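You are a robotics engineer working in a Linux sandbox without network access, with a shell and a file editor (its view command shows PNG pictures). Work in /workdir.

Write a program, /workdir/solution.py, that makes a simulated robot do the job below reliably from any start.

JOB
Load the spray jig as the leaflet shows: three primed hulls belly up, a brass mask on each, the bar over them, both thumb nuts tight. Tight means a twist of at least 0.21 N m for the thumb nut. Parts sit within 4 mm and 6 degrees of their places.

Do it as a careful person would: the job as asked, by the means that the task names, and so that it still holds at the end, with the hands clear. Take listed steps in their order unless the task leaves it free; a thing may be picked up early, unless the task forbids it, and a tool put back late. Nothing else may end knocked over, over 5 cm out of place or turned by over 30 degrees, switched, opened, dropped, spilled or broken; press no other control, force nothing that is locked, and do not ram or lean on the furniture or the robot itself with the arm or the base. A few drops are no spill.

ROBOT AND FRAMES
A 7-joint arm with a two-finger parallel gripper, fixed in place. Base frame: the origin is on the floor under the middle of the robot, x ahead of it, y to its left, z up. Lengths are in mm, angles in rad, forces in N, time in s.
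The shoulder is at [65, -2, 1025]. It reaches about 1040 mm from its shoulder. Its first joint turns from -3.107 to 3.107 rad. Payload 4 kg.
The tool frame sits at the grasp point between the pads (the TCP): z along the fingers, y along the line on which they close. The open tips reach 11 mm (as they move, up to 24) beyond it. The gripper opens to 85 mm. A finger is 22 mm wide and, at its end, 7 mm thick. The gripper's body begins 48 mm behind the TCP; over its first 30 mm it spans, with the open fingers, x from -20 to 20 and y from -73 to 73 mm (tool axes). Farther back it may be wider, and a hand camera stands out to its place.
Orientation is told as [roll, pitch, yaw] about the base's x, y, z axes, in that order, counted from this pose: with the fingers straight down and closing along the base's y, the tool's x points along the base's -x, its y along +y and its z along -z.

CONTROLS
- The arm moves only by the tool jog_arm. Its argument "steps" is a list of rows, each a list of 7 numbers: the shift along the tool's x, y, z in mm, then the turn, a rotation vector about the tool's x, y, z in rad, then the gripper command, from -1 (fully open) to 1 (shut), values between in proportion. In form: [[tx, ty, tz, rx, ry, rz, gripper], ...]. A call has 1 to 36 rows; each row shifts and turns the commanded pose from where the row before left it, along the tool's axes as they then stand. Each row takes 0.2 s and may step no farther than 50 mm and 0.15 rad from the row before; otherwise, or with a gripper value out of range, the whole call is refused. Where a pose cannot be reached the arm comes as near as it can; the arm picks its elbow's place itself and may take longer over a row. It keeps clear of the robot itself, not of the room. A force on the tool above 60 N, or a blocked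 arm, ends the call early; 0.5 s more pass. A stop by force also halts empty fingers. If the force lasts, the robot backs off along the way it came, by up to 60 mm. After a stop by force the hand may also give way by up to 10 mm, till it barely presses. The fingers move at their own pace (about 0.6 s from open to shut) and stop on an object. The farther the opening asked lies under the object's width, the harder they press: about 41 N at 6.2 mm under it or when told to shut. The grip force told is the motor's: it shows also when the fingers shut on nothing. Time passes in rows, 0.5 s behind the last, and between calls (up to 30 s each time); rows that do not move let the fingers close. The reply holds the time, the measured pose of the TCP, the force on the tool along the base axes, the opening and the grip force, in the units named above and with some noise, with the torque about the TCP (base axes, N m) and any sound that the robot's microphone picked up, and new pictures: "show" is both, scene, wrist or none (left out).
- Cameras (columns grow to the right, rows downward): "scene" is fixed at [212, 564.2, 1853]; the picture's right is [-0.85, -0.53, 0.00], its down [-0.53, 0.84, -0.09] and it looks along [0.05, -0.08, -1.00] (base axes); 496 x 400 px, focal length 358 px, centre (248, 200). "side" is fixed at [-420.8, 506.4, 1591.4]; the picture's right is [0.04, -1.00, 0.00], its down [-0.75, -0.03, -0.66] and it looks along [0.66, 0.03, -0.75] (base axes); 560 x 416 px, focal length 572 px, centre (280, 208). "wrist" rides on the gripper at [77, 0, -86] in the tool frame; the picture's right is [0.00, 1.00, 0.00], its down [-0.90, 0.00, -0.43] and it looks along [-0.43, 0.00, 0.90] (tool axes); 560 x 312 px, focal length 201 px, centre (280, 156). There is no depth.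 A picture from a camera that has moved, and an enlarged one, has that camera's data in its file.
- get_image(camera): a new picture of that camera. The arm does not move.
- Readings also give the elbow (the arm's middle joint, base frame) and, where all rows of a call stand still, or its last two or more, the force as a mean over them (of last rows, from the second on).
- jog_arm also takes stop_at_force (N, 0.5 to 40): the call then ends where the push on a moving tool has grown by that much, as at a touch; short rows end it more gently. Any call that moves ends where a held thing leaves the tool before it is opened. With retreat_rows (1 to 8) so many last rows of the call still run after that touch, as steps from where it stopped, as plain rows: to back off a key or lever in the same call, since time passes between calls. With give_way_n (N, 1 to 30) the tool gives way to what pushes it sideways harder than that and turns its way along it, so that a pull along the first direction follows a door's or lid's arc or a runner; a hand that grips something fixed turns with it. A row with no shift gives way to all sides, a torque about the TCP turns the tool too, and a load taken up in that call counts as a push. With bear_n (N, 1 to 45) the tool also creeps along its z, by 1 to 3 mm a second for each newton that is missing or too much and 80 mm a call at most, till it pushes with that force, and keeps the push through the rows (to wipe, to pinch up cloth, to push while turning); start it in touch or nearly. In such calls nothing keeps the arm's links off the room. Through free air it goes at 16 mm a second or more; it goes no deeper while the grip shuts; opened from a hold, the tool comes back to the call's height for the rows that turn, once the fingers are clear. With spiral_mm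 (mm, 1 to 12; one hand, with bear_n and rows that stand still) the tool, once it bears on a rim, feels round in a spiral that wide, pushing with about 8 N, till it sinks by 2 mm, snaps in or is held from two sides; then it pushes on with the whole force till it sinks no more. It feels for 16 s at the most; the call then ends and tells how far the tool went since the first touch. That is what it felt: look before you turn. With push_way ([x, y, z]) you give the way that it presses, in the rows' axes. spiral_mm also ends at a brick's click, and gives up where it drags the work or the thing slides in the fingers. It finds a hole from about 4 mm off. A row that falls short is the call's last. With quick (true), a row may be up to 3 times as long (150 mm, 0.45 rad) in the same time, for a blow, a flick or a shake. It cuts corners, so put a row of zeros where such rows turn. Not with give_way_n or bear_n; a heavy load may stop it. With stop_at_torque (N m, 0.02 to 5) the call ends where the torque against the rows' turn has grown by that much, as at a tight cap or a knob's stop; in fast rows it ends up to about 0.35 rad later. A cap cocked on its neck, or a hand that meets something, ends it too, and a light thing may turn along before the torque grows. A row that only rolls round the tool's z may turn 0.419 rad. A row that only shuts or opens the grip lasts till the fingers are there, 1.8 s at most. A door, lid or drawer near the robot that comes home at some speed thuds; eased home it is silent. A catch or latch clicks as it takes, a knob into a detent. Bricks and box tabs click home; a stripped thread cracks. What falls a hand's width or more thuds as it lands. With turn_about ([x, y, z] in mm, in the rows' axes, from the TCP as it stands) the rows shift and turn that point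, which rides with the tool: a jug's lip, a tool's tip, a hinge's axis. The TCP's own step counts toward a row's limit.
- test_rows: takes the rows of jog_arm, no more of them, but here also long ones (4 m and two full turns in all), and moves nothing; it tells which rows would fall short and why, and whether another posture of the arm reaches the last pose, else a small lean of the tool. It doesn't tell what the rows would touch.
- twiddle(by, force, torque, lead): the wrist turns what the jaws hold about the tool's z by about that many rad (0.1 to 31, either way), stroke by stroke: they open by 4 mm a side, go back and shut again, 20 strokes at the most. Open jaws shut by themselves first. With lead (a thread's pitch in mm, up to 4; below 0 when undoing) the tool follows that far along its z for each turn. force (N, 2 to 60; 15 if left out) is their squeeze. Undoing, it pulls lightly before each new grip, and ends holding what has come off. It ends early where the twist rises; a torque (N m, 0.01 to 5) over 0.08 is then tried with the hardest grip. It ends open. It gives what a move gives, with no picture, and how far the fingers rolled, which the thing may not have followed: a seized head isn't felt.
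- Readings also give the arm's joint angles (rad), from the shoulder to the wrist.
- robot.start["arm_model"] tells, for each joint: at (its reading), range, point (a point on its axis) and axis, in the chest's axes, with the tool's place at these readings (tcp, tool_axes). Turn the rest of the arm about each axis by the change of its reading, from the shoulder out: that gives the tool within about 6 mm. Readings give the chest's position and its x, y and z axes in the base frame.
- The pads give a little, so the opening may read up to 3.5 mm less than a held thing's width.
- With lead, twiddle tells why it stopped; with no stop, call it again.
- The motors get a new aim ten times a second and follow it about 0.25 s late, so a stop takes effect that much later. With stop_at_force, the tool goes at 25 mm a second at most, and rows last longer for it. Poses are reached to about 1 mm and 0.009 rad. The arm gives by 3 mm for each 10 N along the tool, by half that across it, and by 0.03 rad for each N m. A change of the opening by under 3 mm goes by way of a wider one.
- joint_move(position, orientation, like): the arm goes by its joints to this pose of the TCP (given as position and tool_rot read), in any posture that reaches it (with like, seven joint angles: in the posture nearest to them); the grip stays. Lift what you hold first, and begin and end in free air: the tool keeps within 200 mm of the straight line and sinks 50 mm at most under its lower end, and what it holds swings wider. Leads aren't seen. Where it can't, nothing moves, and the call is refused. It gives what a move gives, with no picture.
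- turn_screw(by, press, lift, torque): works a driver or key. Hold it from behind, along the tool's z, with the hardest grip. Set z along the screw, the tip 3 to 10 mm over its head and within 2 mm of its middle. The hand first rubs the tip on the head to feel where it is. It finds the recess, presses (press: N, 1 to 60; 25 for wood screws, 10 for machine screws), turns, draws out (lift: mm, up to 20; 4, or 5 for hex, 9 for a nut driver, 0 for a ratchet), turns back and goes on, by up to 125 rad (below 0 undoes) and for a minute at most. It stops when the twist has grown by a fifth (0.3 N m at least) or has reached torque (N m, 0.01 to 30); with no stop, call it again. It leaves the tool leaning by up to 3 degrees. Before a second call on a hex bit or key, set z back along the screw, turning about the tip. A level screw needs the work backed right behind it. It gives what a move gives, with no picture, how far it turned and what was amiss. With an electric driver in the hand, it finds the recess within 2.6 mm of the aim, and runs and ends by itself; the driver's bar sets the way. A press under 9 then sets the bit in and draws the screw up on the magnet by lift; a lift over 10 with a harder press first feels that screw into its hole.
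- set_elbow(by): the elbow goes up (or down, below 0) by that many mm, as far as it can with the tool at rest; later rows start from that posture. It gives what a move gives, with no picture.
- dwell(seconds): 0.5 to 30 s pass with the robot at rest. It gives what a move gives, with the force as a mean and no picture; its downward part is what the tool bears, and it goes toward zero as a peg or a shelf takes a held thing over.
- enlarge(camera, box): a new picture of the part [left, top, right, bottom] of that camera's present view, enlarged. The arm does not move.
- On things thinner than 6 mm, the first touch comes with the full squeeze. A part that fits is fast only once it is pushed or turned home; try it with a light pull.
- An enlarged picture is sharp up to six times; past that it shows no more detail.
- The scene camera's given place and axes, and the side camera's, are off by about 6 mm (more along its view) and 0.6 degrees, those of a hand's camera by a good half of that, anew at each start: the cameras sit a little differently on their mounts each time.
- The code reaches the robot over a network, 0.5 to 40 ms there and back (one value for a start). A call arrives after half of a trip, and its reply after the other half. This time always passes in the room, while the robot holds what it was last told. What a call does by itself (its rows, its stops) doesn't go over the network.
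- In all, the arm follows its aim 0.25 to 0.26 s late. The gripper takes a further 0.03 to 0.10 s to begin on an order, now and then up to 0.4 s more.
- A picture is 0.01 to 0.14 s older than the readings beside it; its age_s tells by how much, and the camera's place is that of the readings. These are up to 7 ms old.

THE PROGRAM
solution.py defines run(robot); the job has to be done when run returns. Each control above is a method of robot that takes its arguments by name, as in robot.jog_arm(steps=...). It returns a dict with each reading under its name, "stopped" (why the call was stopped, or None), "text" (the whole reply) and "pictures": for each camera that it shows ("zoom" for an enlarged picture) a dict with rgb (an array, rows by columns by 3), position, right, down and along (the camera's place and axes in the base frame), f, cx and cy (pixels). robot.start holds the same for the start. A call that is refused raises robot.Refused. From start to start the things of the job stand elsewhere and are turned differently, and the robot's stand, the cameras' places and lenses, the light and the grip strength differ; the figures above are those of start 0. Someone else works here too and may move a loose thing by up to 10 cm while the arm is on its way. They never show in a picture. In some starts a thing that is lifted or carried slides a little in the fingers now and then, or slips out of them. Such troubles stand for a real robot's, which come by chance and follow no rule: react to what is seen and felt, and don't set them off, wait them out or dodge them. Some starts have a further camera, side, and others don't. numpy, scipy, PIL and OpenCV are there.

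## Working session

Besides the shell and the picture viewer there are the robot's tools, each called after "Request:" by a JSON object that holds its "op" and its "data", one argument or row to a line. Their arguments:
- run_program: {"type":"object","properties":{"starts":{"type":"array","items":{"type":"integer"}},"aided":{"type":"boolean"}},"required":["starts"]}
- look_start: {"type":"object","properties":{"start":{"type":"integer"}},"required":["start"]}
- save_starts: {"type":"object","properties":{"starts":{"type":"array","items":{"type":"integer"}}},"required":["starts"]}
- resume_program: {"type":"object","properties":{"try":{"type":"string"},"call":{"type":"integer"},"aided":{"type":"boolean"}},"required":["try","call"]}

Start 0 reads:
t: 0.0
position: [-142.7, 348.1, 1105.2]
tool_rot: [0.0, 0.0, 0.0]
ft_force: [0.1, 0.1, -0.2]
torque: [0.01, 0.0, 0.0]
width: 85.5
grip_force: 0.1
joint angles: [1.276, 0.522, -1.389, 1.398, 0.513, 1.63, 0.538]
elbow: [128.7, 189.6, 1393.2]
chest position: [0.1, -0.0, 1024.7]
chest axes: [[1.0, 0.0, 0.0], [0.0, 1.0, 0.0], [0.0, 0.0, 1.0]]
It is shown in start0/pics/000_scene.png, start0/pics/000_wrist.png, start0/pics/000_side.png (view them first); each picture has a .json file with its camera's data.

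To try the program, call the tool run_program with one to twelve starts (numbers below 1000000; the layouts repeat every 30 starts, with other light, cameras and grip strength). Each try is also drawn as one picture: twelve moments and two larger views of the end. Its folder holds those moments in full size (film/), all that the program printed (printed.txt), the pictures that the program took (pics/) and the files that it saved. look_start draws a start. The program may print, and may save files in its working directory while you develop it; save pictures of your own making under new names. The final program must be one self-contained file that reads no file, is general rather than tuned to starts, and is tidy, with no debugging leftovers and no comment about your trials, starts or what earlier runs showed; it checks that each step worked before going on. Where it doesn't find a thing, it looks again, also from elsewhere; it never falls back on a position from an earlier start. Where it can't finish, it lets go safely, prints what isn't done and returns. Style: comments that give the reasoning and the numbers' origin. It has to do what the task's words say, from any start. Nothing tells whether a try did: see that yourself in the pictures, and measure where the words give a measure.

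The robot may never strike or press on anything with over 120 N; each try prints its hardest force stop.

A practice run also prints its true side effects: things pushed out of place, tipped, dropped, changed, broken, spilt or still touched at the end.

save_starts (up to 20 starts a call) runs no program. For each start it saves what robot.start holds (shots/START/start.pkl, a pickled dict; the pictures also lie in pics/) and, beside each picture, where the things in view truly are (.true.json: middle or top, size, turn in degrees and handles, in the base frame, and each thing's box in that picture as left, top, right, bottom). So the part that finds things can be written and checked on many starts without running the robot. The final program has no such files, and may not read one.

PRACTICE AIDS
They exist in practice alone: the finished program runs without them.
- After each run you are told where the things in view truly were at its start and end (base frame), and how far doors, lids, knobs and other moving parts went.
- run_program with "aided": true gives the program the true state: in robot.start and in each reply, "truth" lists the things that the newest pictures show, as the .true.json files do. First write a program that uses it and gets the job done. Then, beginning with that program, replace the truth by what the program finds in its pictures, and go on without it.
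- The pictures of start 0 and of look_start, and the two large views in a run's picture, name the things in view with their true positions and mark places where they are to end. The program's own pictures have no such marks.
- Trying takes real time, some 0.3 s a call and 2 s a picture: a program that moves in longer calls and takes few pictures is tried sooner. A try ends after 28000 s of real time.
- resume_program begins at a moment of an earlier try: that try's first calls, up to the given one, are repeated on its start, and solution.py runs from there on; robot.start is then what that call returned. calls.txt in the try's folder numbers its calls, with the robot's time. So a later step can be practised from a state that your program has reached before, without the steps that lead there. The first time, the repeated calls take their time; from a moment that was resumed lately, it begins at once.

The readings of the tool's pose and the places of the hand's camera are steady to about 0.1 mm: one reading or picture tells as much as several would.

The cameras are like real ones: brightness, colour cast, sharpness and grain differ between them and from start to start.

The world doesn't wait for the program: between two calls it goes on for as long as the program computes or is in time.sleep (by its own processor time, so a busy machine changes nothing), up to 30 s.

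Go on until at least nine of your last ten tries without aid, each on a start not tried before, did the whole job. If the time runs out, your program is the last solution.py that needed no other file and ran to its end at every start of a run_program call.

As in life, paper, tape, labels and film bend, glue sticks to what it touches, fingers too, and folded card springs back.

```bash
cd /workdir; ls -laR . | head -50; for f in start0/pics/*.json; do echo $f; cat $f; echo; done; nproc; free -g; python3 -c "import cv2, numpy, scipy; print(cv2.__version__, numpy.__version__, scipy.__version__)"; python3 --version
```

```text
.:
total 16
drwxr-xr-x  4 agent agent 4096 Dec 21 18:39 .
drwxr-xr-x 22 root  root  4096 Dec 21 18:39 ..
drwxr-xr-x  2 agent agent 4096 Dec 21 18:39 pics
drwxr-xr-x  3 agent agent 4096 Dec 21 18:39 start0

./pics:
total 8
drwxr-xr-x 2 agent agent 4096 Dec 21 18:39 .
drwxr-xr-x 4 agent agent 4096 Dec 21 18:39 ..

./start0:
total 12
drwxr-xr-x 3 agent agent 4096 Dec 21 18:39 .
drwxr-xr-x 4 agent agent 4096 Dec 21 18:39 ..
drwxr-xr-x 2 agent agent 4096 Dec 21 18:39 pics

./start0/pics:
total 880
drwxr-xr-x 2 agent agent   4096 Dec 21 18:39 .
drwxr-xr-x 3 agent agent   4096 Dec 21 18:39 ..
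-rw-r--r-- 1 agent agent    196 Jan  1  1970 000_scene.json
-rw-r--r-- 1 agent agent 274434 Jan  1  1970 000_scene.png
-rw-r--r-- 1 agent agent    196 Jan  1  1970 000_side.json
-rw-r--r-- 1 agent agent 364932 Jan  1  1970 000_side.png
-rw-r--r-- 1 agent agent    195 Jan  1  1970 000_wrist.json
-rw-r--r-- 1 agent agent 232003 Jan  1  1970 000_wrist.png
start0/pics/000_scene.json
{"position": [212.0, 564.2, 1853.0], "right": [-0.8476, -0.5306, 0.0], "down": [-0.5285, 0.8443, -0.0891], "along": [0.0473, -0.0755, -0.996], "f": 358.3, "cx": 248.0, "cy": 200.0, "age_s": 0.096}
start0/pics/000_side.json
{"position": [-420.8, 506.4, 1591.4], "right": [0.0445, -0.999, 0.0], "down": [-0.7494, -0.0334, -0.6613], "along": [0.6607, 0.0294, -0.7501], "f": 571.5, "cx": 280.0, "cy": 208.0, "age_s": 0.081}
start0/pics/000_wrist.json
{"position": [-220.4, 347.9, 1191.9], "right": [-0.0015, 1.0, -0.0002], "down": [0.9026, 0.0014, 0.4304], "along": [0.4304, 0.0004, -0.9026], "f": 201.0, "cx": 280.0, "cy": 156.0, "age_s": 0.018}
2
               total        used        free      shared  buff/cache   available
Mem:               3           0           3           0           0           3
Swap:              0           0           0
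4.12.0 2.3.5 1.16.1
Python 3.13.15
```

View /workdir/start0/pics/000_scene.png

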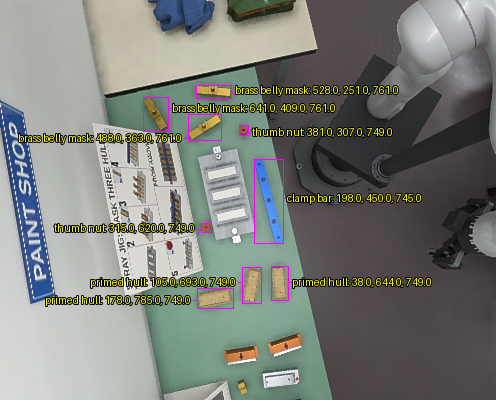

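View /workdir/start0/pics/000_wrist.png

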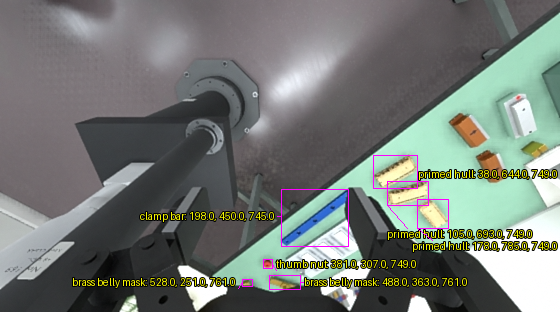

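View /workdir/start0/pics/000_side.png

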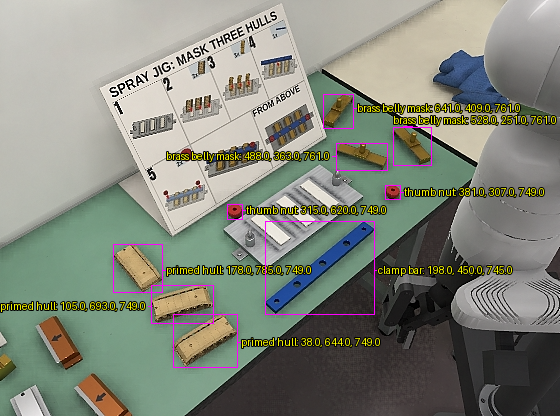

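Request:
{"op": "save_starts", "data": {
  "starts": [0,1,2,3,4,5,6,7,8,9,10,11,12,13,14,15,16,17,18,19]
}}

```text
shots/0: start.pkl, pics/000_scene.true.json, pics/000_wrist.true.json, pics/000_side.true.json
shots/1: start.pkl, pics/000_scene.true.json, pics/000_wrist.true.json, pics/000_side.true.json
shots/2: start.pkl, pics/000_scene.true.json, pics/000_wrist.true.json, pics/000_side.true.json
shots/3: start.pkl, pics/000_scene.true.json, pics/000_wrist.true.json, pics/000_side.true.json
shots/4: start.pkl, pics/000_scene.true.json, pics/000_wrist.true.json, pics/000_side.true.json
shots/5: start.pkl, pics/000_scene.true.json, pics/000_wrist.true.json, pics/000_side.true.json
shots/6: start.pkl, pics/000_scene.true.json, pics/000_wrist.true.json, pics/000_side.true.json
shots/7: start.pkl, pics/000_scene.true.json, pics/000_wrist.true.json, pics/000_side.true.json
shots/8: start.pkl, pics/000_scene.true.json, pics/000_wrist.true.json, pics/000_side.true.json
shots/9: start.pkl, pics/000_scene.true.json, pics/000_wrist.true.json, pics/000_side.true.json
shots/10: start.pkl, pics/000_scene.true.json, pics/000_wrist.true.json, pics/000_side.true.json
shots/11: start.pkl, pics/000_scene.true.json, pics/000_wrist.true.json, pics/000_side.true.json
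shots/12: start.pkl, pics/000_scene.true.json, pics/000_wrist.true.json, pics/000_side.true.json
shots/13: start.pkl, pics/000_scene.true.json, pics/000_wrist.true.json, pics/000_side.true.json
shots/14: start.pkl, pics/000_scene.true.json, pics/000_wrist.true.json, pics/000_side.true.json
shots/15: start.pkl, pics/000_scene.true.json, pics/000_wrist.true.json, pics/000_side.true.json
shots/16: start.pkl, pics/000_scene.true.json, pics/000_wrist.true.json, pics/000_side.true.json
shots/17: start.pkl, pics/000_scene.true.json, pics/000_wrist.true.json, pics/000_side.true.json
shots/18: start.pkl, pics/000_scene.true.json, pics/000_wrist.true.json, pics/000_side.true.json
shots/19: start.pkl, pics/000_scene.true.json, pics/000_wrist.true.json, pics/000_side.true.json
```

```bash
cd /workdir; ls shots shots/0 shots/0/pics; cat shots/0/pics/*scene*.true.json; python3 -c "
import pickle
s=pickle.load(open('shots/0/start.pkl','rb'))
for k,v in s.items():
    if k!='pictures': print(k,':',v)
print({k:{kk:(vv if kk!='rgb' else vv.shape) for kk,vv in v.items()} for k,v in s['pictures'].items()})
"
```

```text
shots:
0
1
10
11
12
13
14
15
16
17
18
19
2
3
4
5
6
7
8
9

shots/0:
pics
start.pkl

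shots/0/pics:
000_scene.json
000_scene.png
000_scene.true.json
000_side.json
000_side.png
000_side.true.json
000_wrist.json
000_wrist.png
000_wrist.true.json
{"time_s": 0.0, "things": [{"name": "primed hull", "centre": [38.0, 644.0, 749.0], "size": [100.0, 41.0, 18.0], "yaw": 128.0, "tilt": 0, "foot_top_z": [740.0, 758.0], "box": [271, 266, 288, 300]}, {"name": "brass belly mask", "centre": [641.0, 409.0, 761.0], "size": [107.0, 27.0, 43.0], "yaw": 154.0, "tilt": 0, "foot_top_z": [740.0, 783.0], "box": [143, 97, 168, 131]}, {"name": "primed hull", "centre": [105.0, 693.0, 749.0], "size": [100.0, 41.0, 18.0], "yaw": -68.0, "tilt": 0, "foot_top_z": [740.0, 758.0], "box": [242, 267, 261, 303]}, {"name": "brass belly mask", "centre": [488.0, 363.0, 761.0], "size": [107.0, 27.0, 43.0], "yaw": 66.0, "tilt": 0, "foot_top_z": [740.0, 783.0], "box": [188, 114, 221, 140]}, {"name": "primed hull", "centre": [178.0, 785.0, 749.0], "size": [100.0, 41.0, 18.0], "yaw": -137.0, "tilt": 0, "foot_top_z": [740.0, 758.0], "box": [197, 288, 233, 308]}, {"name": "brass belly mask", "centre": [528.0, 251.0, 761.0], "size": [107.0, 27.0, 43.0], "yaw": 27.0, "tilt": 0, "foot_top_z": [740.0, 783.0], "box": [196, 85, 231, 98]}, {"name": "clamp bar", "centre": [198.0, 450.0, 745.0], "size": [262.0, 26.0, 10.0], "yaw": 137.0, "tilt": 0, "foot_top_z": [740.0, 750.0], "box": [254, 159, 283, 243]}, {"name": "thumb nut", "centre": [315.0, 620.0, 749.0], "size": [28.0, 28.0, 18.0], "yaw": 25.0, "tilt": 0, "foot_top_z": [740.0, 758.0], "box": [201, 223, 211, 232]}, {"name": "thumb nut", "centre": [381.0, 307.0, 749.0], "size": [28.0, 28.0, 18.0], "yaw": -48.0, "tilt": 0, "foot_top_z": [740.0, 758.0], "box": [239, 125, 248, 135]}]}stopped : None
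text : t: 0.0
position: [-142.7, 348.1, 1105.2]
tool_rot: [0.0, 0.0, 0.0]
ft_force: [0.1, 0.1, -0.2]
torque: [0.01, 0.0, 0.0]
width: 85.5
grip_force: 0.1
joint angles: [1.276, 0.522, -1.389, 1.398, 0.513, 1.63, 0.538]
elbow: [128.7, 189.6, 1393.2]
chest position: [0.1, -0.0, 1024.7]
chest axes: [[1.0, 0.0, 0.0], [0.0, 1.0, 0.0], [0.0, 0.0, 1.0]]
t : 0.0
position : [-142.7, 348.1, 1105.2]
tool_rot : [0.0, 0.0, 0.0]
ft_force : [0.1, 0.1, -0.2]
torque : [0.01, 0.0, 0.0]
width : 85.5
grip_force : 0.1
joint angles : [1.276, 0.522, -1.389, 1.398, 0.513, 1.63, 0.538]
elbow : [128.7, 189.6, 1393.2]
chest position : [0.1, -0.0, 1024.7]
chest axes : [[1.0, 0.0, 0.0], [0.0, 1.0, 0.0], [0.0, 0.0, 1.0]]
arm_model : {'at': [1.27549, 0.5215, -1.38893, 1.39818, 0.51348, 1.63031, 0.53809], 'range': [[-3.05433, 3.05433], [-2.19911, 2.19911], [-3.05433, 3.05433], [0.03491, 2.53073], [-3.05433, 3.05433], [-2.04204, 2.04204], [-3.05433, 3.05433]], 'point': [[60.0, 0.0, -128.4], [65.1, -1.6, 0.0], [101.8, 96.9, 182.4], [129.6, 192.3, 367.9], [-51.7, 294.1, 383.6], [-142.6, 348.1, 390.0], [-142.8, 348.1, 222.5]], 'axis': [[0.0, 0.0, 1.0], [-0.9567, 0.2911, 0.0], [-0.145, -0.4766, -0.8671], [-0.4213, -0.7631, 0.49], [0.857, -0.5117, -0.0601], [-0.5127, -0.8586, -0.0004], [0.0003, -0.0007, 1.0]], 'slides': [False, False, False, False, False, False, False], 'tcp': [-142.8, 348.2, 80.4], 'tool_axes': [[-1.0, 0.0002, 0.0003], [0.0002, 1.0, 0.0007], [-0.0003, 0.0007, -1.0]]}
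{'scene': {'position': array([ 212. ,  564.2, 1853. ]), 'right': array([-0.8476, -0.5306,  0.    ]), 'down': array([-0.5285,  0.8443, -0.0891]), 'along': array([ 0.0473, -0.0755, -0.996 ]), 'f': 358.3, 'cx': 248.0, 'cy': 200.0, 'age_s': 0.096, 'rgb': (400, 496, 3)}, 'wrist': {'position': array([-220.4,  347.9, 1191.9]), 'right': array([-1.5e-03,  1.0e+00, -2.0e-04]), 'down': array([0.9026, 0.0014, 0.4304]), 'along': array([ 4.304e-01,  4.000e-04, -9.026e-01]), 'f': 201.0, 'cx': 280.0, 'cy': 156.0, 'age_s': 0.018, 'rgb': (312, 560, 3)}, 'side': {'position': array([-420.8,  506.4, 1591.4]), 'right': array([ 0.0445, -0.999 ,  0.    ]), 'down': array([-0.7494, -0.0334, -0.6613]), 'along': array([ 0.6607,  0.0294, -0.7501]), 'f': 571.5, 'cx': 280.0, 'cy': 208.0, 'age_s': 0.081, 'rgb': (416, 560, 3)}}
```

Request:
{"op": "save_starts", "data": {
  "starts": [20,21,22,23,24,25,26,27,28,29]
}}

```text
shots/20: start.pkl, pics/000_scene.true.json, pics/000_wrist.true.json, pics/000_side.true.json
shots/21: start.pkl, pics/000_scene.true.json, pics/000_wrist.true.json, pics/000_side.true.json
shots/22: start.pkl, pics/000_scene.true.json, pics/000_wrist.true.json, pics/000_side.true.json
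shots/23: start.pkl, pics/000_scene.true.json, pics/000_wrist.true.json, pics/000_side.true.json
shots/24: start.pkl, pics/000_scene.true.json, pics/000_wrist.true.json, pics/000_side.true.json
shots/25: start.pkl, pics/000_scene.true.json, pics/000_wrist.true.json, pics/000_side.true.json
shots/26: start.pkl, pics/000_scene.true.json, pics/000_wrist.true.json, pics/000_side.true.json
shots/27: start.pkl, pics/000_scene.true.json, pics/000_wrist.true.json, pics/000_side.true.json
shots/28: start.pkl, pics/000_scene.true.json, pics/000_wrist.true.json, pics/000_side.true.json
shots/29: start.pkl, pics/000_scene.true.json, pics/000_wrist.true.json, pics/000_side.true.json
```

```bash
cd /workdir; mkdir -p tmp; cat > tmp/mont.py <<'E'
import pickle,numpy as np,cv2,sys
for part in range(2):
    ims=[]
    for i in range(part*15,part*15+15):
        s=pickle.load(open(f'shots/{i}/start.pkl','rb'))
        im=s['pictures']['scene']['rgb'].copy()
        cv2.putText(im,str(i),(5,25),0,0.9,(255,0,0),2)
        ims.append(im)
        print(i,s['position'],s['tool_rot'],s['chest position'],s['pictures'].keys(),s['pictures']['scene']['position'],s['pictures']['scene']['f'],s['pictures']['wrist']['f'],im.shape,s['pictures']['wrist']['rgb'].shape)
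    ims.append(np.zeros_like(ims[0]))
    M=np.vstack([np.hstack(ims[r*4:r*4+4]) for r in range(4)])
    cv2.imwrite(f'tmp/m{part}.png',M[...,::-1])
E
python3 tmp/mont.py
```

```text
0 [-142.7, 348.1, 1105.2] [0.0, 0.0, 0.0] [0.1, -0.0, 1024.7] dict_keys(['scene', 'wrist', 'side']) [ 212.   564.2 1853. ] 358.3 201.0 (400, 496, 3) (312, 560, 3)
1 [384.4, 168.3, 1074.4] [0.0, 0.0, 0.0] [0.1, 0.1, 1024.6] dict_keys(['scene', 'wrist', 'side']) [ 304.5  264.5 1818.4] 492.5 201.0 (400, 496, 3) (312, 560, 3)
2 [362.5, 282.9, 1000.5] [0.0, 0.0, 0.0] [0.1, -0.1, 1024.8] dict_keys(['scene', 'wrist', 'side']) [ 579.1  291.  2175. ] 549.5 201.0 (400, 496, 3) (312, 560, 3)
3 [128.6, 441.5, 1052.8] [0.0, 0.0, 0.0] [0.0, 0.0, 1024.8] dict_keys(['scene', 'wrist', 'side']) [ 277.6   87.6 1745.7] 446.3 201.0 (400, 496, 3) (312, 560, 3)
4 [91.5, 364.9, 1092.0] [0.0, 0.0, 0.0] [0.0, 0.1, 1024.7] dict_keys(['scene', 'wrist', 'side']) [ 443.1  203.2 1818.7] 384.4 201.0 (400, 496, 3) (312, 560, 3)
5 [431.3, 159.8, 1041.3] [0.0, 0.0, 0.0] [-0.1, 0.0, 1024.8] dict_keys(['scene', 'wrist', 'side']) [  46.2  291.7 1786.9] 471.1 201.0 (400, 496, 3) (312, 560, 3)
6 [429.2, 275.1, 1000.9] [0.0, 0.0, 0.0] [0.1, 0.0, 1024.8] dict_keys(['scene', 'wrist', 'side']) [ 219.3  -20.6 2114.8] 549.5 201.0 (400, 496, 3) (312, 560, 3)
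7 [-60.6, 419.8, 1009.1] [0.0, 0.0, 0.0] [0.0, -0.0, 1024.6] dict_keys(['scene', 'wrist', 'side']) [ 102.9  343.8 1762.3] 392.1 201.0 (400, 496, 3) (312, 560, 3)
8 [468.1, 276.3, 1008.5] [0.002, 0.0, 0.0] [-0.1, -0.0, 1024.6] dict_keys(['scene', 'wrist', 'side']) [  50.5  283.9 1801.5] 526.1 201.0 (400, 496, 3) (312, 560, 3)
9 [69.9, 454.2, 1037.8] [0.0, 0.0, 0.0] [-0.2, 0.0, 1024.9] dict_keys(['scene', 'wrist', 'side']) [ 347.7  -57.  1828. ] 437.4 201.0 (400, 496, 3) (312, 560, 3)
10 [27.4, 459.2, 1013.7] [0.0, 0.0, 0.0] [0.1, -0.1, 1024.7] dict_keys(['scene', 'wrist', 'side']) [ 200.9   87.2 1783.2] 494.4 201.0 (400, 496, 3) (312, 560, 3)
11 [35.7, 374.6, 1089.5] [0.0, 0.0, 0.0] [0.1, 0.0, 1024.6] dict_keys(['scene', 'wrist', 'side']) [ 334.9   73.5 1767.3] 458.7 201.0 (400, 496, 3) (312, 560, 3)
12 [247.7, 387.7, 1026.9] [0.0, 0.0, 0.0] [0.0, 0.0, 1024.8] dict_keys(['scene', 'wrist', 'side']) [ 348.3  -53.9 1809.7] 457.0 201.0 (400, 496, 3) (312, 560, 3)
13 [-8.5, 442.7, 1076.2] [0.0, 0.0, 0.0] [0.1, -0.0, 1024.7] dict_keys(['scene', 'wrist', 'side']) [ 325.   124.7 1817.7] 419.4 201.0 (400, 496, 3) (312, 560, 3)
14 [428.3, 167.1, 1055.2] [0.0, 0.0, 0.0] [-0.1, -0.0, 1024.9] dict_keys(['scene', 'wrist', 'side']) [ 498.5  205.7 1821.3] 410.8 201.0 (400, 496, 3) (312, 560, 3)
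15 [348.7, 286.2, 1045.9] [0.0, 0.0, 0.0] [-0.0, -0.1, 1024.8] dict_keys(['scene', 'wrist', 'side']) [  84.6  181.9 2157.4] 549.5 201.0 (400, 496, 3) (312, 560, 3)
16 [198.7, 369.2, 1094.0] [0.0, 0.0, 0.0] [-0.1, -0.0, 1024.9] dict_keys(['scene', 'wrist', 'side']) [  93.3  567.7 1808. ] 462.9 201.0 (400, 496, 3) (312, 560, 3)
17 [19.9, 375.8, 1067.3] [0.0, 0.0, 0.0] [0.1, 0.2, 1024.8] dict_keys(['scene', 'wrist', 'side']) [ 160.8   50.8 1772.4] 494.3 201.0 (400, 496, 3) (312, 560, 3)
18 [375.2, 296.0, 1029.9] [0.0, 0.0, 0.0] [0.1, 0.0, 1024.7] dict_keys(['scene', 'wrist', 'side']) [ 291.1  200.7 1799.7] 497.8 201.0 (400, 496, 3) (312, 560, 3)
19 [-17.0, 376.0, 1053.7] [0.0, 0.0, 0.0] [0.0, -0.0, 1024.9] dict_keys(['scene', 'wrist', 'side']) [  91.4  374.4 1770.2] 406.6 201.0 (400, 496, 3) (312, 560, 3)
20 [247.7, 353.7, 1007.4] [0.0, 0.0, 0.0] [-0.1, 0.0, 1025.1] dict_keys(['scene', 'wrist', 'side']) [ 632.   257.8 1773.3] 375.0 201.0 (400, 496, 3) (312, 560, 3)
21 [430.2, 162.3, 1021.0] [0.0, 0.0, 0.0] [0.1, -0.0, 1024.8] dict_keys(['scene', 'wrist', 'side']) [ 459.1  454.7 1821.1] 415.0 201.0 (400, 496, 3) (312, 560, 3)
22 [416.6, 194.7, 1027.4] [0.0, 0.0, 0.0] [0.1, -0.2, 1024.8] dict_keys(['scene', 'wrist', 'side']) [ 622.1  161.3 1843.4] 347.0 201.0 (400, 496, 3) (312, 560, 3)
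23 [190.1, 324.9, 1102.1] [0.0, 0.0, 0.0] [0.1, 0.0, 1024.9] dict_keys(['scene', 'wrist', 'side']) [ 454.3  282.8 1818.1] 386.3 201.0 (400, 496, 3) (312, 560, 3)
24 [369.0, 304.4, 1016.4] [0.002, 0.002, 0.0] [0.1, 0.0, 1024.8] dict_keys(['scene', 'wrist', 'side']) [ 243.4  195.5 1818.6] 466.2 201.0 (400, 496, 3) (312, 560, 3)
25 [139.5, 437.8, 1017.7] [0.002, -0.002, 0.0] [0.1, 0.1, 1024.8] dict_keys(['scene', 'wrist', 'side']) [ 418.5  669.7 1800.8] 452.0 201.0 (400, 496, 3) (312, 560, 3)
26 [46.8, 457.3, 1056.6] [0.002, -0.001, 0.0] [-0.1, -0.1, 1024.8] dict_keys(['scene', 'wrist', 'side']) [ 272.8   36.9 1782.2] 452.1 201.0 (400, 496, 3) (312, 560, 3)
27 [429.3, 164.1, 1086.4] [0.0, 0.0, 0.0] [-0.1, -0.1, 1024.8] dict_keys(['scene', 'wrist', 'side']) [ -24.4  260.2 1763.7] 446.7 201.0 (400, 496, 3) (312, 560, 3)
28 [331.1, 392.1, 1017.9] [0.0, 0.0, 0.0] [0.0, 0.0, 1024.7] dict_keys(['scene', 'wrist', 'side']) [ 142.1  156.7 1834.3] 497.3 201.0 (400, 496, 3) (312, 560, 3)
29 [87.5, 451.4, 1060.4] [0.0, 0.0, 0.0] [-0.1, 0.1, 1024.6] dict_keys(['scene', 'wrist', 'side']) [ 292.2  440.7 1829.4] 475.8 201.0 (400, 496, 3) (312, 560, 3)
```

View /workdir/tmp/m0.png

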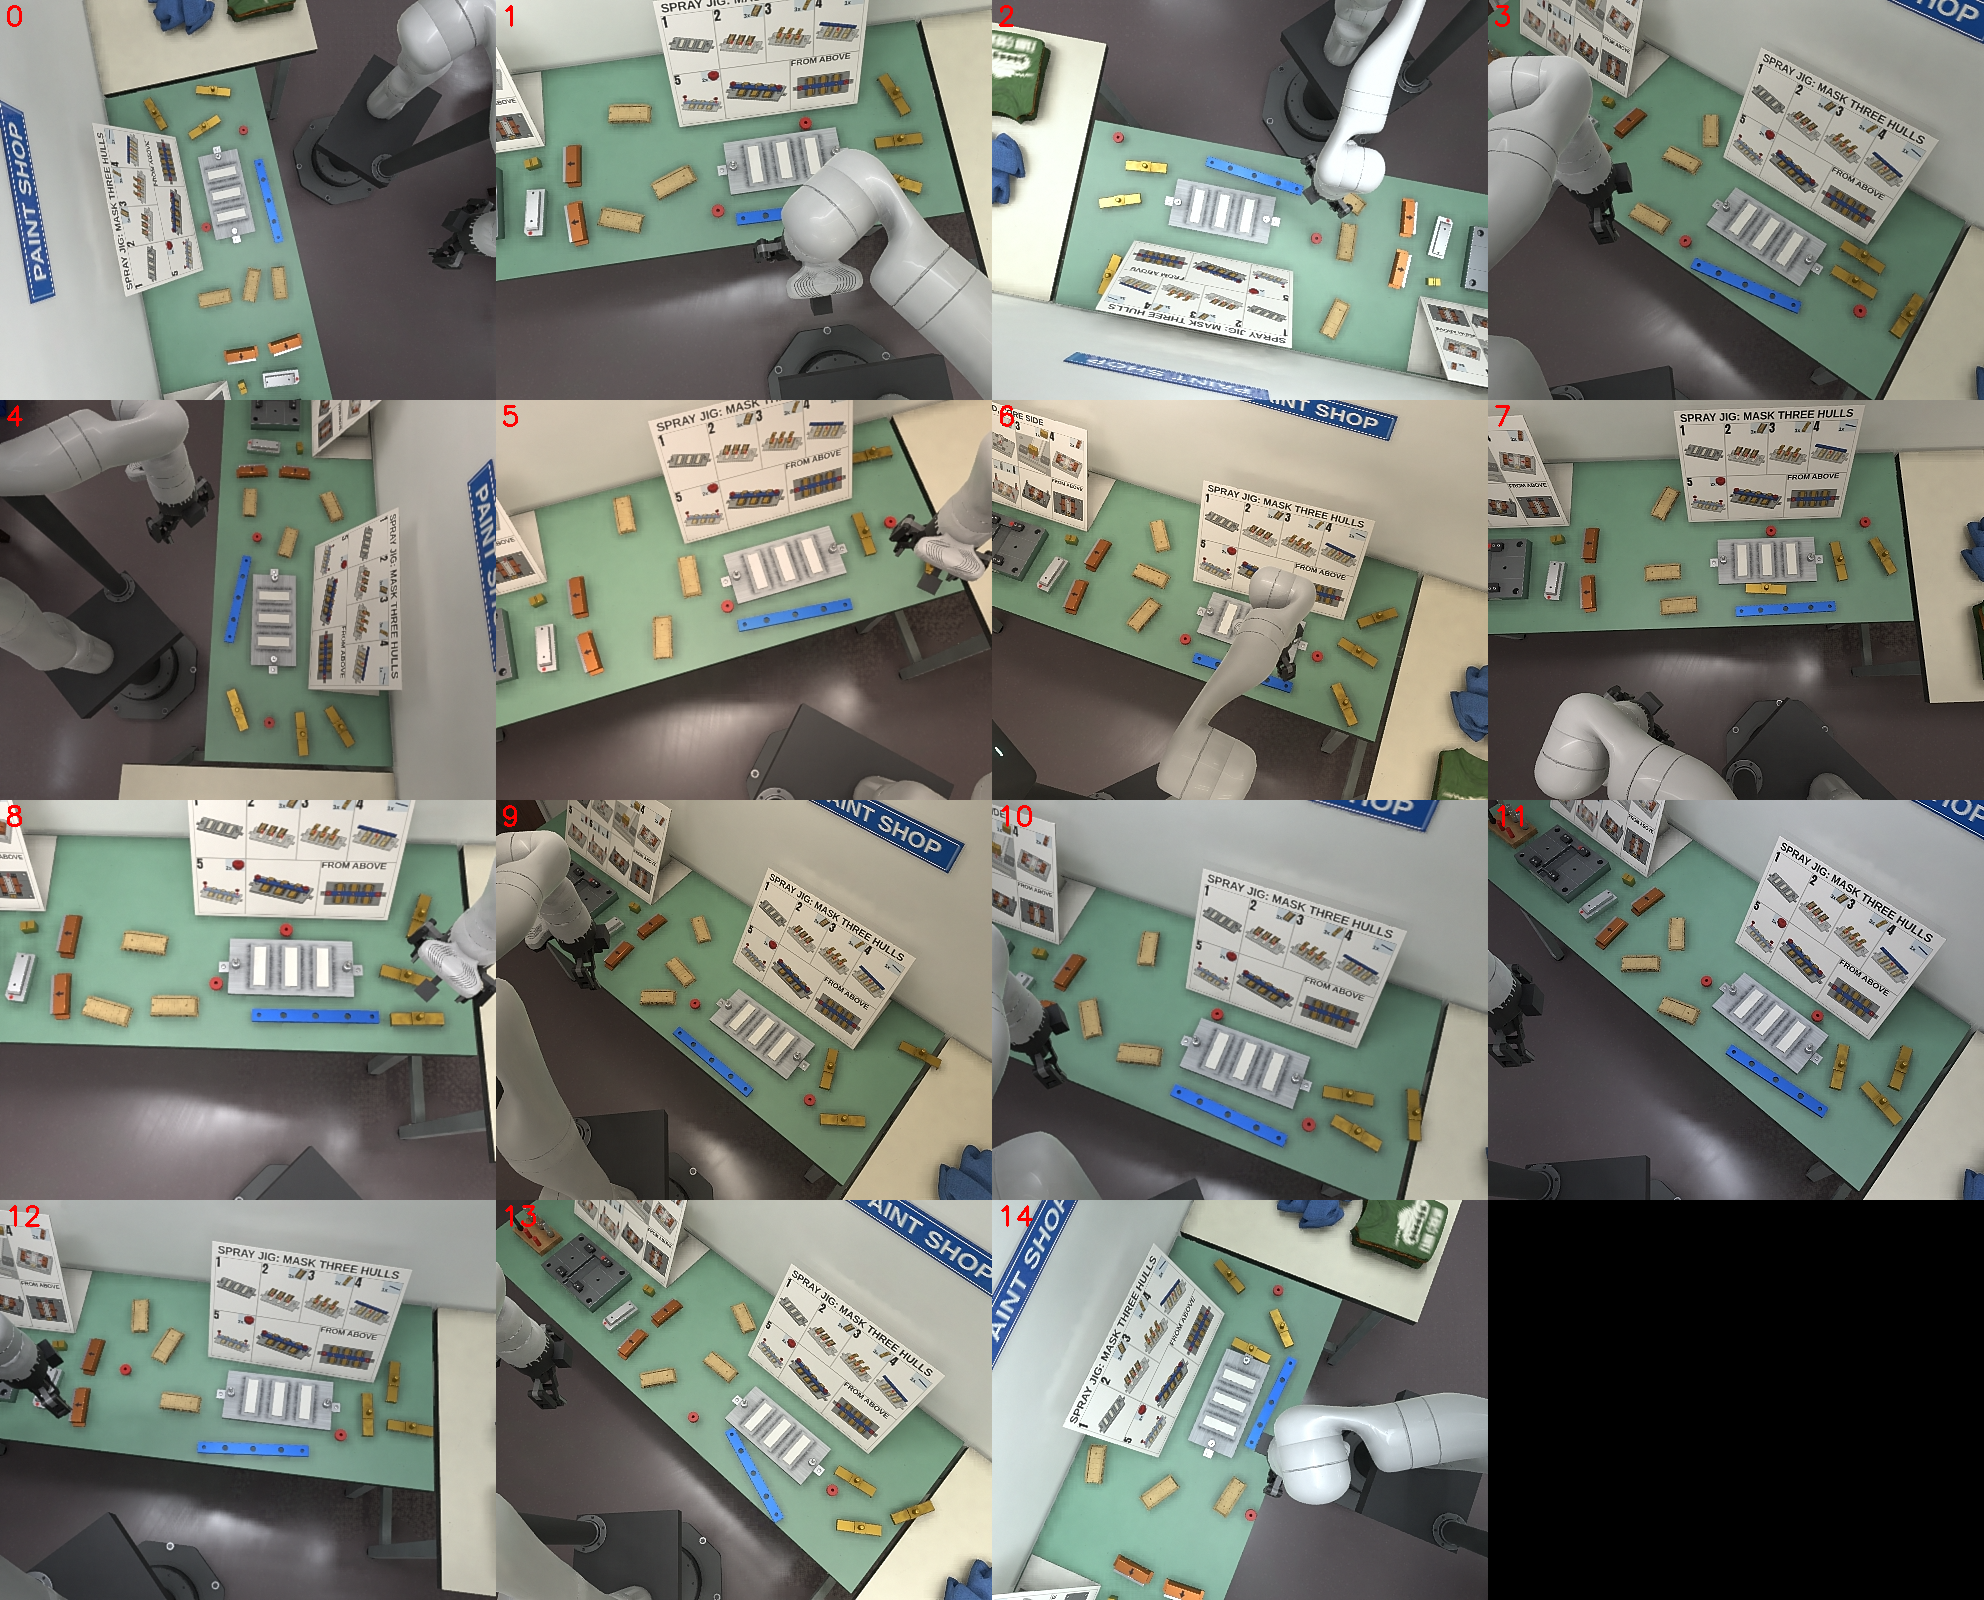

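View /workdir/tmp/m1.png

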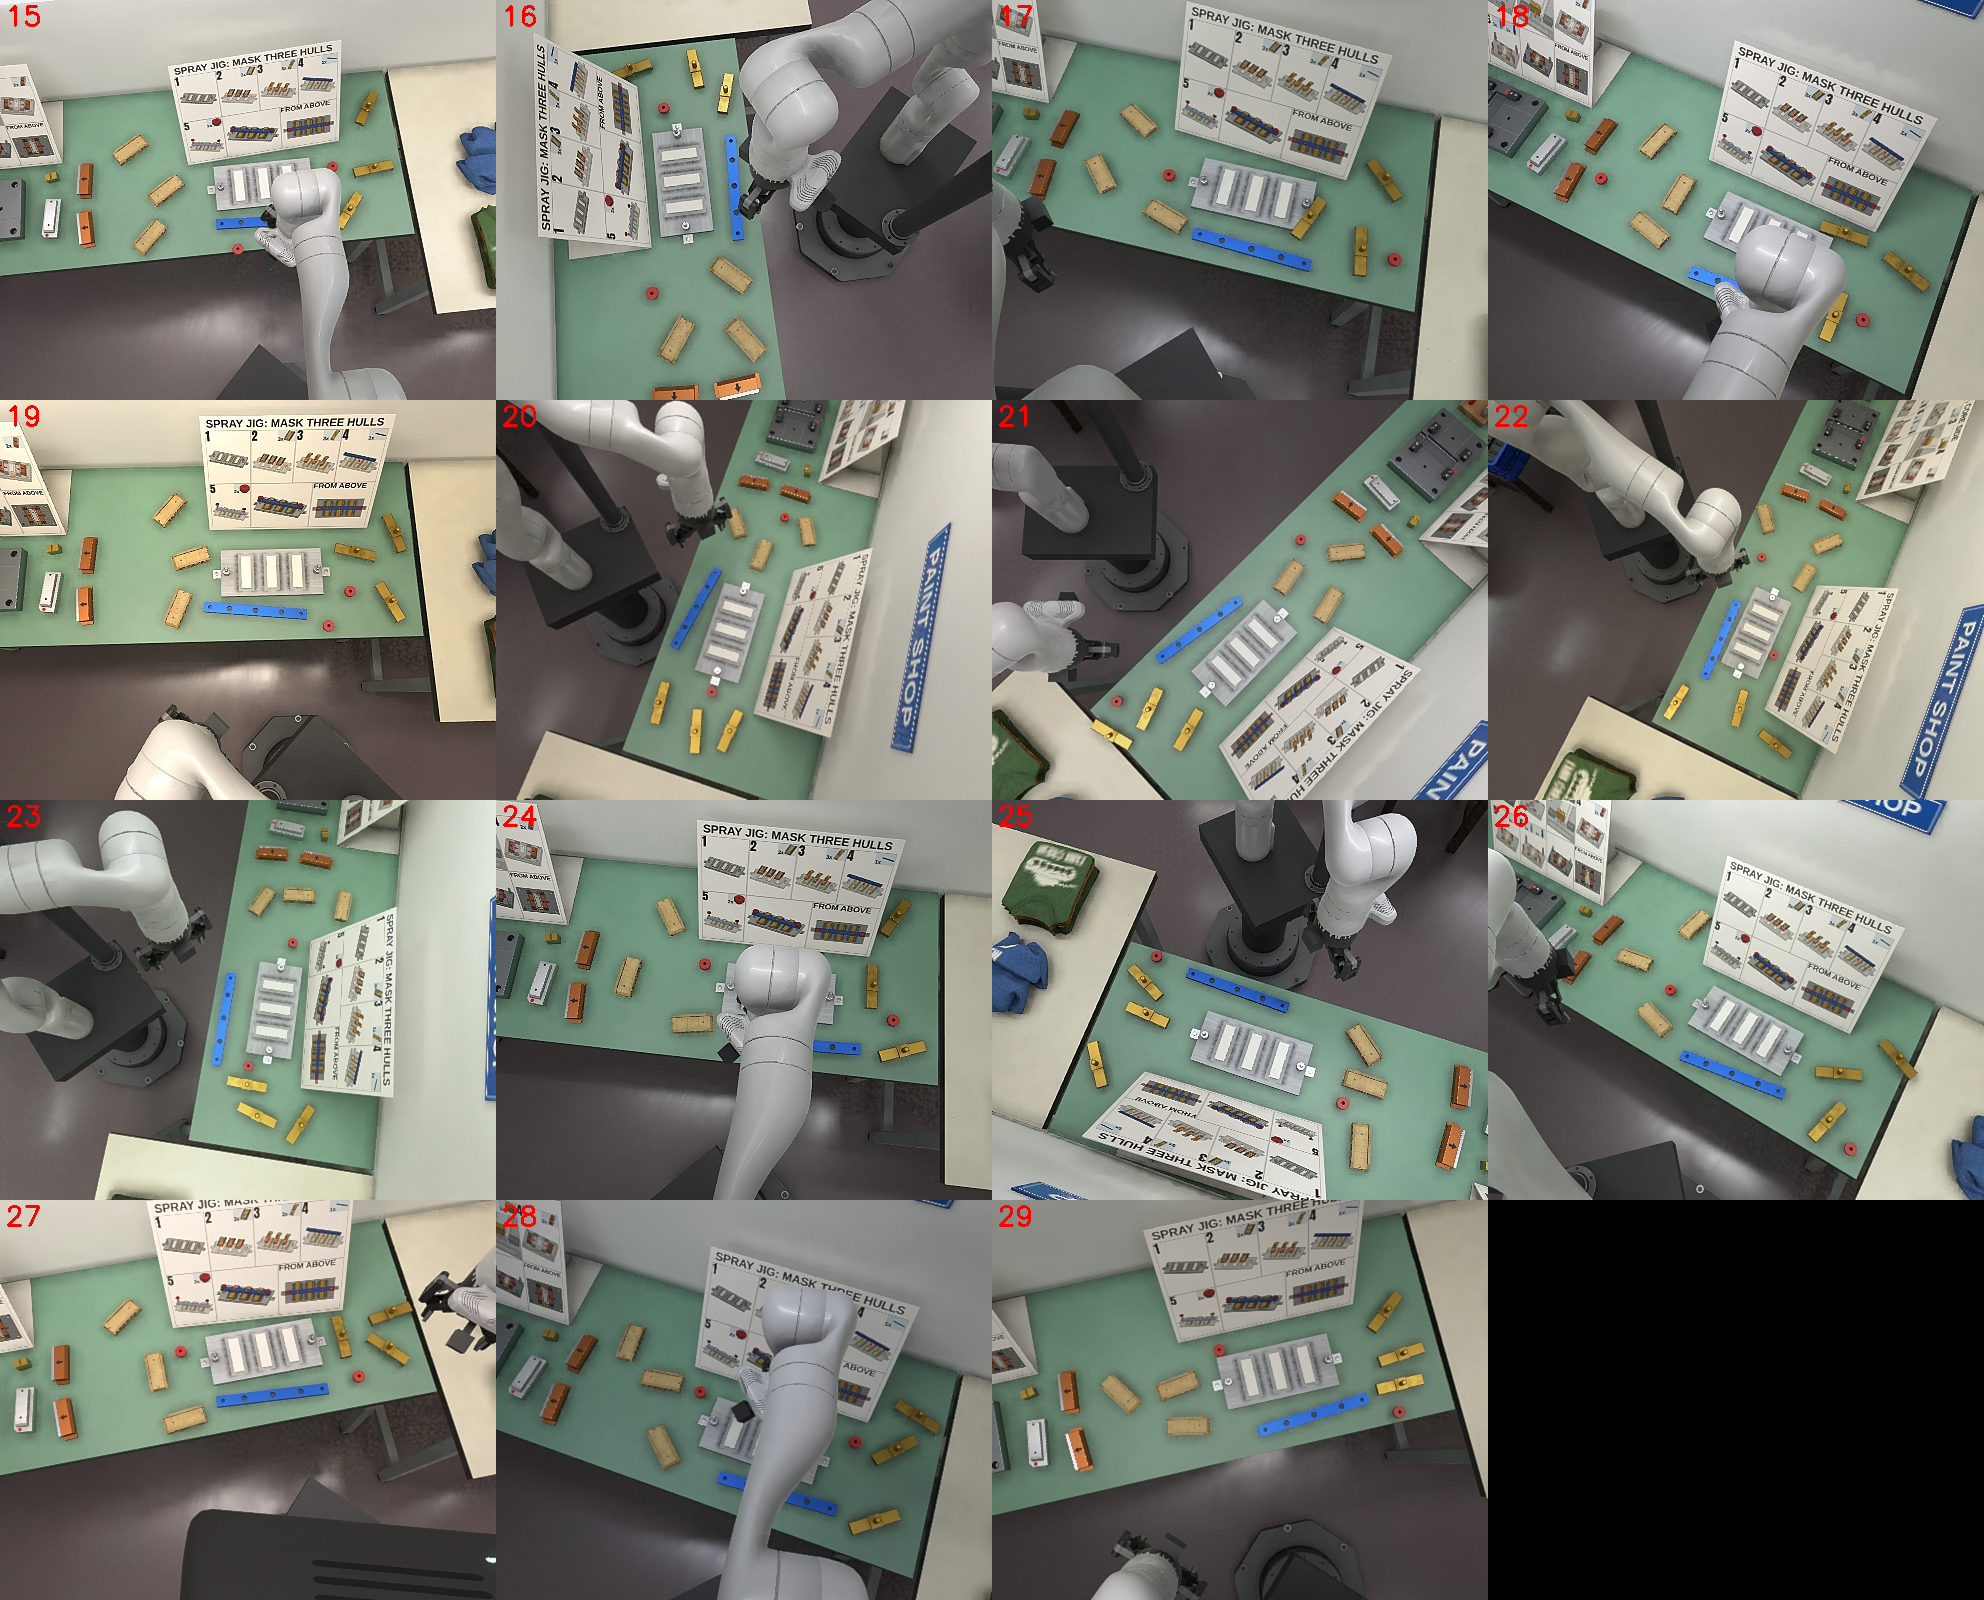

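```bash
cd /workdir; cat > tmp/tr.py <<'E'
import json,glob
for i in range(30):
    T={}
    for f in glob.glob(f'shots/{i}/pics/*.true.json'):
        for t in json.load(open(f))['things']:
            T[(t['name'],tuple(t['centre']))]=t
    print(i,' | '.join(f"{k[0].split()[-1]} {[int(x) for x in k[1]]} {int(t['yaw'])}"+(f" tilt{t['tilt']}" if t['tilt'] else '') for k,t in sorted(T.items())))
E
python3 tmp/tr.py
cat > solution.py <<'E'
import numpy as np
def run(robot):
    print(robot.start.get('truth'))
    print([a for a in dir(robot) if not a.startswith('_')])
    r=robot.enlarge(camera='side',box=[100,0,330,240])
    r=robot.enlarge(camera='side',box=[105,60,225,160])
    r=robot.enlarge(camera='side',box=[195,25,315,125])
    r=robot.enlarge(camera='side',box=[140,130,260,230])
    r=robot.enlarge(camera='side',box=[210,90,330,190])
    r=robot.enlarge(camera='side',box=[215,160,375,280])
    r=robot.enlarge(camera='side',box=[105,235,245,375])
    r=robot.enlarge(camera='side',box=[315,85,445,205])
    print(r['text'])
    print({k:v for k,v in r['pictures']['zoom'].items() if k!='rgb'}, r['pictures']['zoom']['rgb'].shape)
E
```

```text
0 mask [488, 363, 761] 66 | mask [528, 251, 761] 27 | mask [641, 409, 761] 154 | bar [198, 450, 745] 137 | hull [38, 644, 749] 128 | hull [105, 693, 749] -68 | hull [178, 785, 749] -137 | nut [315, 620, 749] 25 | nut [381, 307, 749] -48
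1 mask [543, -114, 761] 64 | mask [638, -137, 761] -92 | mask [752, -152, 761] -161 | bar [508, 126, 745] -91 | hull [547, 512, 749] 71 | hull [617, 384, 749] -70 | hull [797, 468, 749] -98 | nut [535, 294, 749] -172 | nut [711, 67, 749] -21
2 mask [666, -24, 761] -39 | mask [771, 12, 761] 154 | mask [898, 158, 761] 35 | bar [444, 153, 745] 128 | insert [138, 555, 756] 129 | hull [276, 339, 749] 107 | hull [343, 431, 749] 46 | hull [480, 574, 749] -151 | slide [174, 469, 750] -40 | slide [270, 564, 750] -49 | leaflet [717, 335, 873] -45 | nut [403, 379, 749] 11 | nut [684, -130, 749] 98
3 mask [596, 319, 761] -44 | mask [633, 373, 761] -46 | mask [692, 227, 761] -139 | bar [353, 356, 745] -33 | hull [156, 557, 749] -40 | hull [253, 707, 749] -38 | hull [340, 786, 749] -99 | slide [33, 751, 750] -40 | nut [233, 481, 749] -138 | nut [590, 253, 749] -114
4 mask [429, 188, 761] -23 | mask [588, 269, 761] -40 | mask [643, 354, 761] -13 | bar [203, 400, 745] -55 | hull [1, 637, 749] 134 | hull [178, 629, 749] 119 | hull [185, 811, 749] -24 | nut [104, 569, 749] 96 | nut [510, 227, 749] 63
5 mask [578, 95, 761] 18 | mask [581, 266, 761] -137 | mask [783, 339, 761] -48 | bar [328, 320, 745] -50 | hull [142, 557, 749] 33 | hull [294, 577, 749] -140 | hull [357, 795, 749] 41 | nut [271, 463, 749] -4 | nut [636, 223, 749] 157
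6 mask [580, 150, 761] 85 | mask [677, 252, 761] 120 | mask [773, 313, 761] 173 | bar [386, 332, 745] -43 | hull [217, 588, 749] 28 | hull [275, 687, 749] -49 | hull [344, 795, 749] -100 | leaflet [595, 558, 873] -41 | nut [289, 474, 749] -25 | nut [578, 287, 749] 174
7 mask [328, 450, 761] 131 | mask [519, 360, 761] 53 | mask [611, 283, 761] 69 | bar [325, 377, 745] -44 | hull [139, 588, 749] 138 | hull [173, 683, 749] 137 | hull [320, 820, 749] 17 | nut [457, 549, 749] 38 | nut [652, 378, 749] -137
8 mask [497, 244, 761] -43 | mask [549, 321, 761] 120 | mask [674, 394, 761] -155 | bar [351, 392, 745] -44 | hull [46, 695, 749] -59 | hull [154, 607, 749] -44 | hull [200, 759, 749] 128 | leaflet [540, 653, 873] -45 | nut [249, 583, 749] 44 | nut [440, 569, 749] -75
9 mask [585, 279, 761] -113 | mask [594, 147, 761] 171 | mask [825, 294, 761] 144 | bar [288, 330, 745] -46 | insert [-4, 767, 756] 129 | hull [149, 528, 749] -5 | hull [213, 606, 749] -55 | hull [278, 753, 749] 102 | slide [33, 681, 750] -40 | slide [129, 777, 750] -49 | nut [252, 495, 749] 142 | nut [522, 202, 749] -160
10 mask [501, 162, 761] -55 | mask [524, 237, 761] 145 | mask [631, 147, 761] -120 | bar [273, 304, 745] -48 | insert [-74, 767, 756] 129 | hull [71, 638, 749] 82 | hull [146, 507, 749] -30 | hull [256, 762, 749] 62 | slide [-38, 681, 750] -40 | slide [58, 777, 750] -49 | nut [341, 525, 749] -93 | nut [418, 216, 749] -135
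11 mask [609, 376, 761] 69 | mask [685, 286, 761] -57 | mask [749, 363, 761] -120 | bar [458, 357, 745] -39 | hull [149, 685, 749] -3 | hull [242, 547, 749] -27 | hull [243, 771, 749] -93 | nut [314, 619, 749] 147 | nut [576, 504, 749] -91
12 mask [782, 22, 761] 49 | mask [839, -66, 761] 132 | mask [891, 45, 761] -139 | block [290, 636, 753] -35 | bar [512, 126, 745] -40 | insert [209, 555, 756] 129 | bolster [103, 711, 762] -45 | hull [444, 327, 749] -45 | hull [501, 588, 749] 55 | hull [508, 473, 749] 23 | slide [245, 469, 750] -40 | slide [341, 564, 750] -49 | nut [386, 479, 749] 117 | nut [696, 23, 749] 125
13 mask [605, 150, 761] -11 | mask [611, 262, 761] -36 | mask [743, 180, 761] -164 | bar [356, 296, 745] -64 | hull [109, 571, 749] 8 | hull [281, 596, 749] -44 | hull [353, 749, 749] 110 | slide [33, 681, 750] -40 | nut [205, 451, 749] 119 | nut [551, 242, 749] -176
14 mask [528, -157, 761] 135 | mask [580, -70, 761] -6 | mask [713, -239, 761] 151 | bar [479, 39, 745] -94 | hull [486, 303, 749] 79 | hull [656, 361, 749] 59 | hull [835, 357, 749] -72 | leaflet [786, 70, 873] -91 | nut [421, 323, 749] 65 | nut [575, -251, 749] -165
15 mask [579, 246, 761] -173 | mask [716, 264, 761] 142 | mask [854, 383, 761] 13 | bar [417, 398, 745] -47 | hull [193, 607, 749] -179 | hull [316, 660, 749] 169 | hull [344, 814, 749] -11 | nut [312, 406, 749] -45 | nut [650, 352, 749] -159
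16 mask [484, 149, 761] 119 | mask [590, 143, 761] -39 | mask [717, 247, 761] -119 | bar [317, 330, 745] -48 | hull [80, 592, 749] -10 | hull [193, 501, 749] 1 | hull [199, 687, 749] 99 | nut [307, 643, 749] 59 | nut [581, 278, 749] 147
17 mask [497, 286, 761] 22 | mask [549, 166, 761] 52 | mask [695, 273, 761] 87 | bar [351, 292, 745] -48 | hull [151, 624, 749] 88 | hull [229, 455, 749] 117 | hull [289, 705, 749] 103 | slide [33, 681, 750] -40 | nut [283, 536, 749] -90 | nut [598, 112, 749] -154
18 mask [530, 296, 761] 46 | mask [623, 456, 761] 140 | mask [714, 334, 761] 118 | bar [375, 405, 745] 142 | hull [214, 609, 749] 121 | hull [294, 822, 749] 33 | hull [303, 672, 749] 44 | nut [141, 765, 749] -61 | nut [583, 269, 749] -115
19 mask [504, 265, 761] 72 | mask [544, 415, 761] -60 | mask [657, 375, 761] 62 | bar [251, 499, 745] -51 | hull [119, 645, 749] -158 | hull [237, 716, 749] 151 | hull [294, 854, 749] 6 | nut [348, 338, 749] -170 | nut [453, 356, 749] -15
20 mask [508, 71, 761] 140 | mask [616, 124, 761] 150 | mask [657, 203, 761] -54 | bar [316, 270, 745] -55 | hull [132, 494, 749] -11 | hull [257, 671, 749] 160 | hull [261, 512, 749] -50 | slide [33, 610, 750] -40 | leaflet [566, 492, 873] -45 | nut [187, 633, 749] 81 | nut [548, 205, 749] -80
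21 mask [564, 229, 761] -25 | mask [615, 326, 761] 150 | mask [626, 137, 761] -119 | bar [366, 350, 745] 126 | hull [161, 737, 749] -84 | hull [227, 584, 749] 146 | hull [302, 686, 749] 147 | nut [128, 616, 749] 10 | nut [547, 146, 749] -44
22 mask [680, -47, 761] -51 | mask [762, 126, 761] 144 | mask [895, 189, 761] 32 | bar [548, 143, 745] -43 | hull [226, 414, 749] -6 | hull [374, 573, 749] -87 | hull [453, 461, 749] 127 | leaflet [709, 411, 873] -44 | nut [346, 354, 749] -120 | nut [650, 278, 749] 34
23 mask [473, 283, 761] -137 | mask [553, 257, 761] -152 | mask [639, 336, 761] -71 | bar [290, 337, 745] -45 | hull [70, 635, 749] 110 | hull [121, 734, 749] 51 | hull [223, 820, 749] 130 | nut [229, 625, 749] 13 | nut [436, 314, 749] 57
24 mask [627, 113, 761] -25 | mask [678, 271, 761] -134 | mask [846, 365, 761] 15 | bar [459, 265, 745] -43 | hull [237, 655, 749] -142 | hull [289, 466, 749] -36 | hull [410, 720, 749] -103 | leaflet [646, 547, 873] -45 | nut [400, 563, 749] 127 | nut [659, 179, 749] -172
25 mask [474, 232, 761] 107 | mask [501, 310, 761] -50 | mask [652, 367, 761] 81 | bar [281, 349, 745] 133 | hull [75, 604, 749] 93 | hull [120, 682, 749] -46 | hull [200, 795, 749] -124 | leaflet [471, 644, 873] -43 | nut [189, 697, 749] -132 | nut [422, 183, 749] -20
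26 mask [512, 169, 761] -150 | mask [573, 268, 761] 160 | mask [721, 267, 761] -69 | bar [329, 330, 745] -36 | hull [151, 697, 749] 144 | hull [175, 514, 749] -61 | hull [331, 768, 749] -145 | slide [-2, 716, 750] -40 | nut [229, 582, 749] 74 | nut [540, 100, 749] -54
27 mask [489, 332, 761] -135 | mask [523, 222, 761] -93 | mask [609, 263, 761] -35 | bar [274, 389, 745] -49 | hull [111, 523, 749] 142 | hull [170, 650, 749] 47 | hull [237, 804, 749] -6 | nut [241, 628, 749] 137 | nut [422, 245, 749] 133
28 mask [449, 170, 761] -9 | mask [570, 284, 761] 0 | mask [656, 328, 761] 118 | bar [291, 312, 745] -42 | hull [110, 514, 749] -87 | hull [140, 788, 749] 49 | hull [168, 662, 749] 143 | leaflet [469, 582, 873] -45 | nut [237, 595, 749] 63 | nut [498, 337, 749] 49
29 mask [619, 214, 761] -44 | mask [680, 246, 761] -39 | mask [748, 328, 761] -5 | bar [454, 344, 745] -41 | hull [259, 744, 749] -101 | hull [279, 573, 749] -56 | hull [344, 644, 749] 143 | slide [104, 751, 750] -40 | nut [464, 607, 749] -57 | nut [561, 184, 749] -77
```

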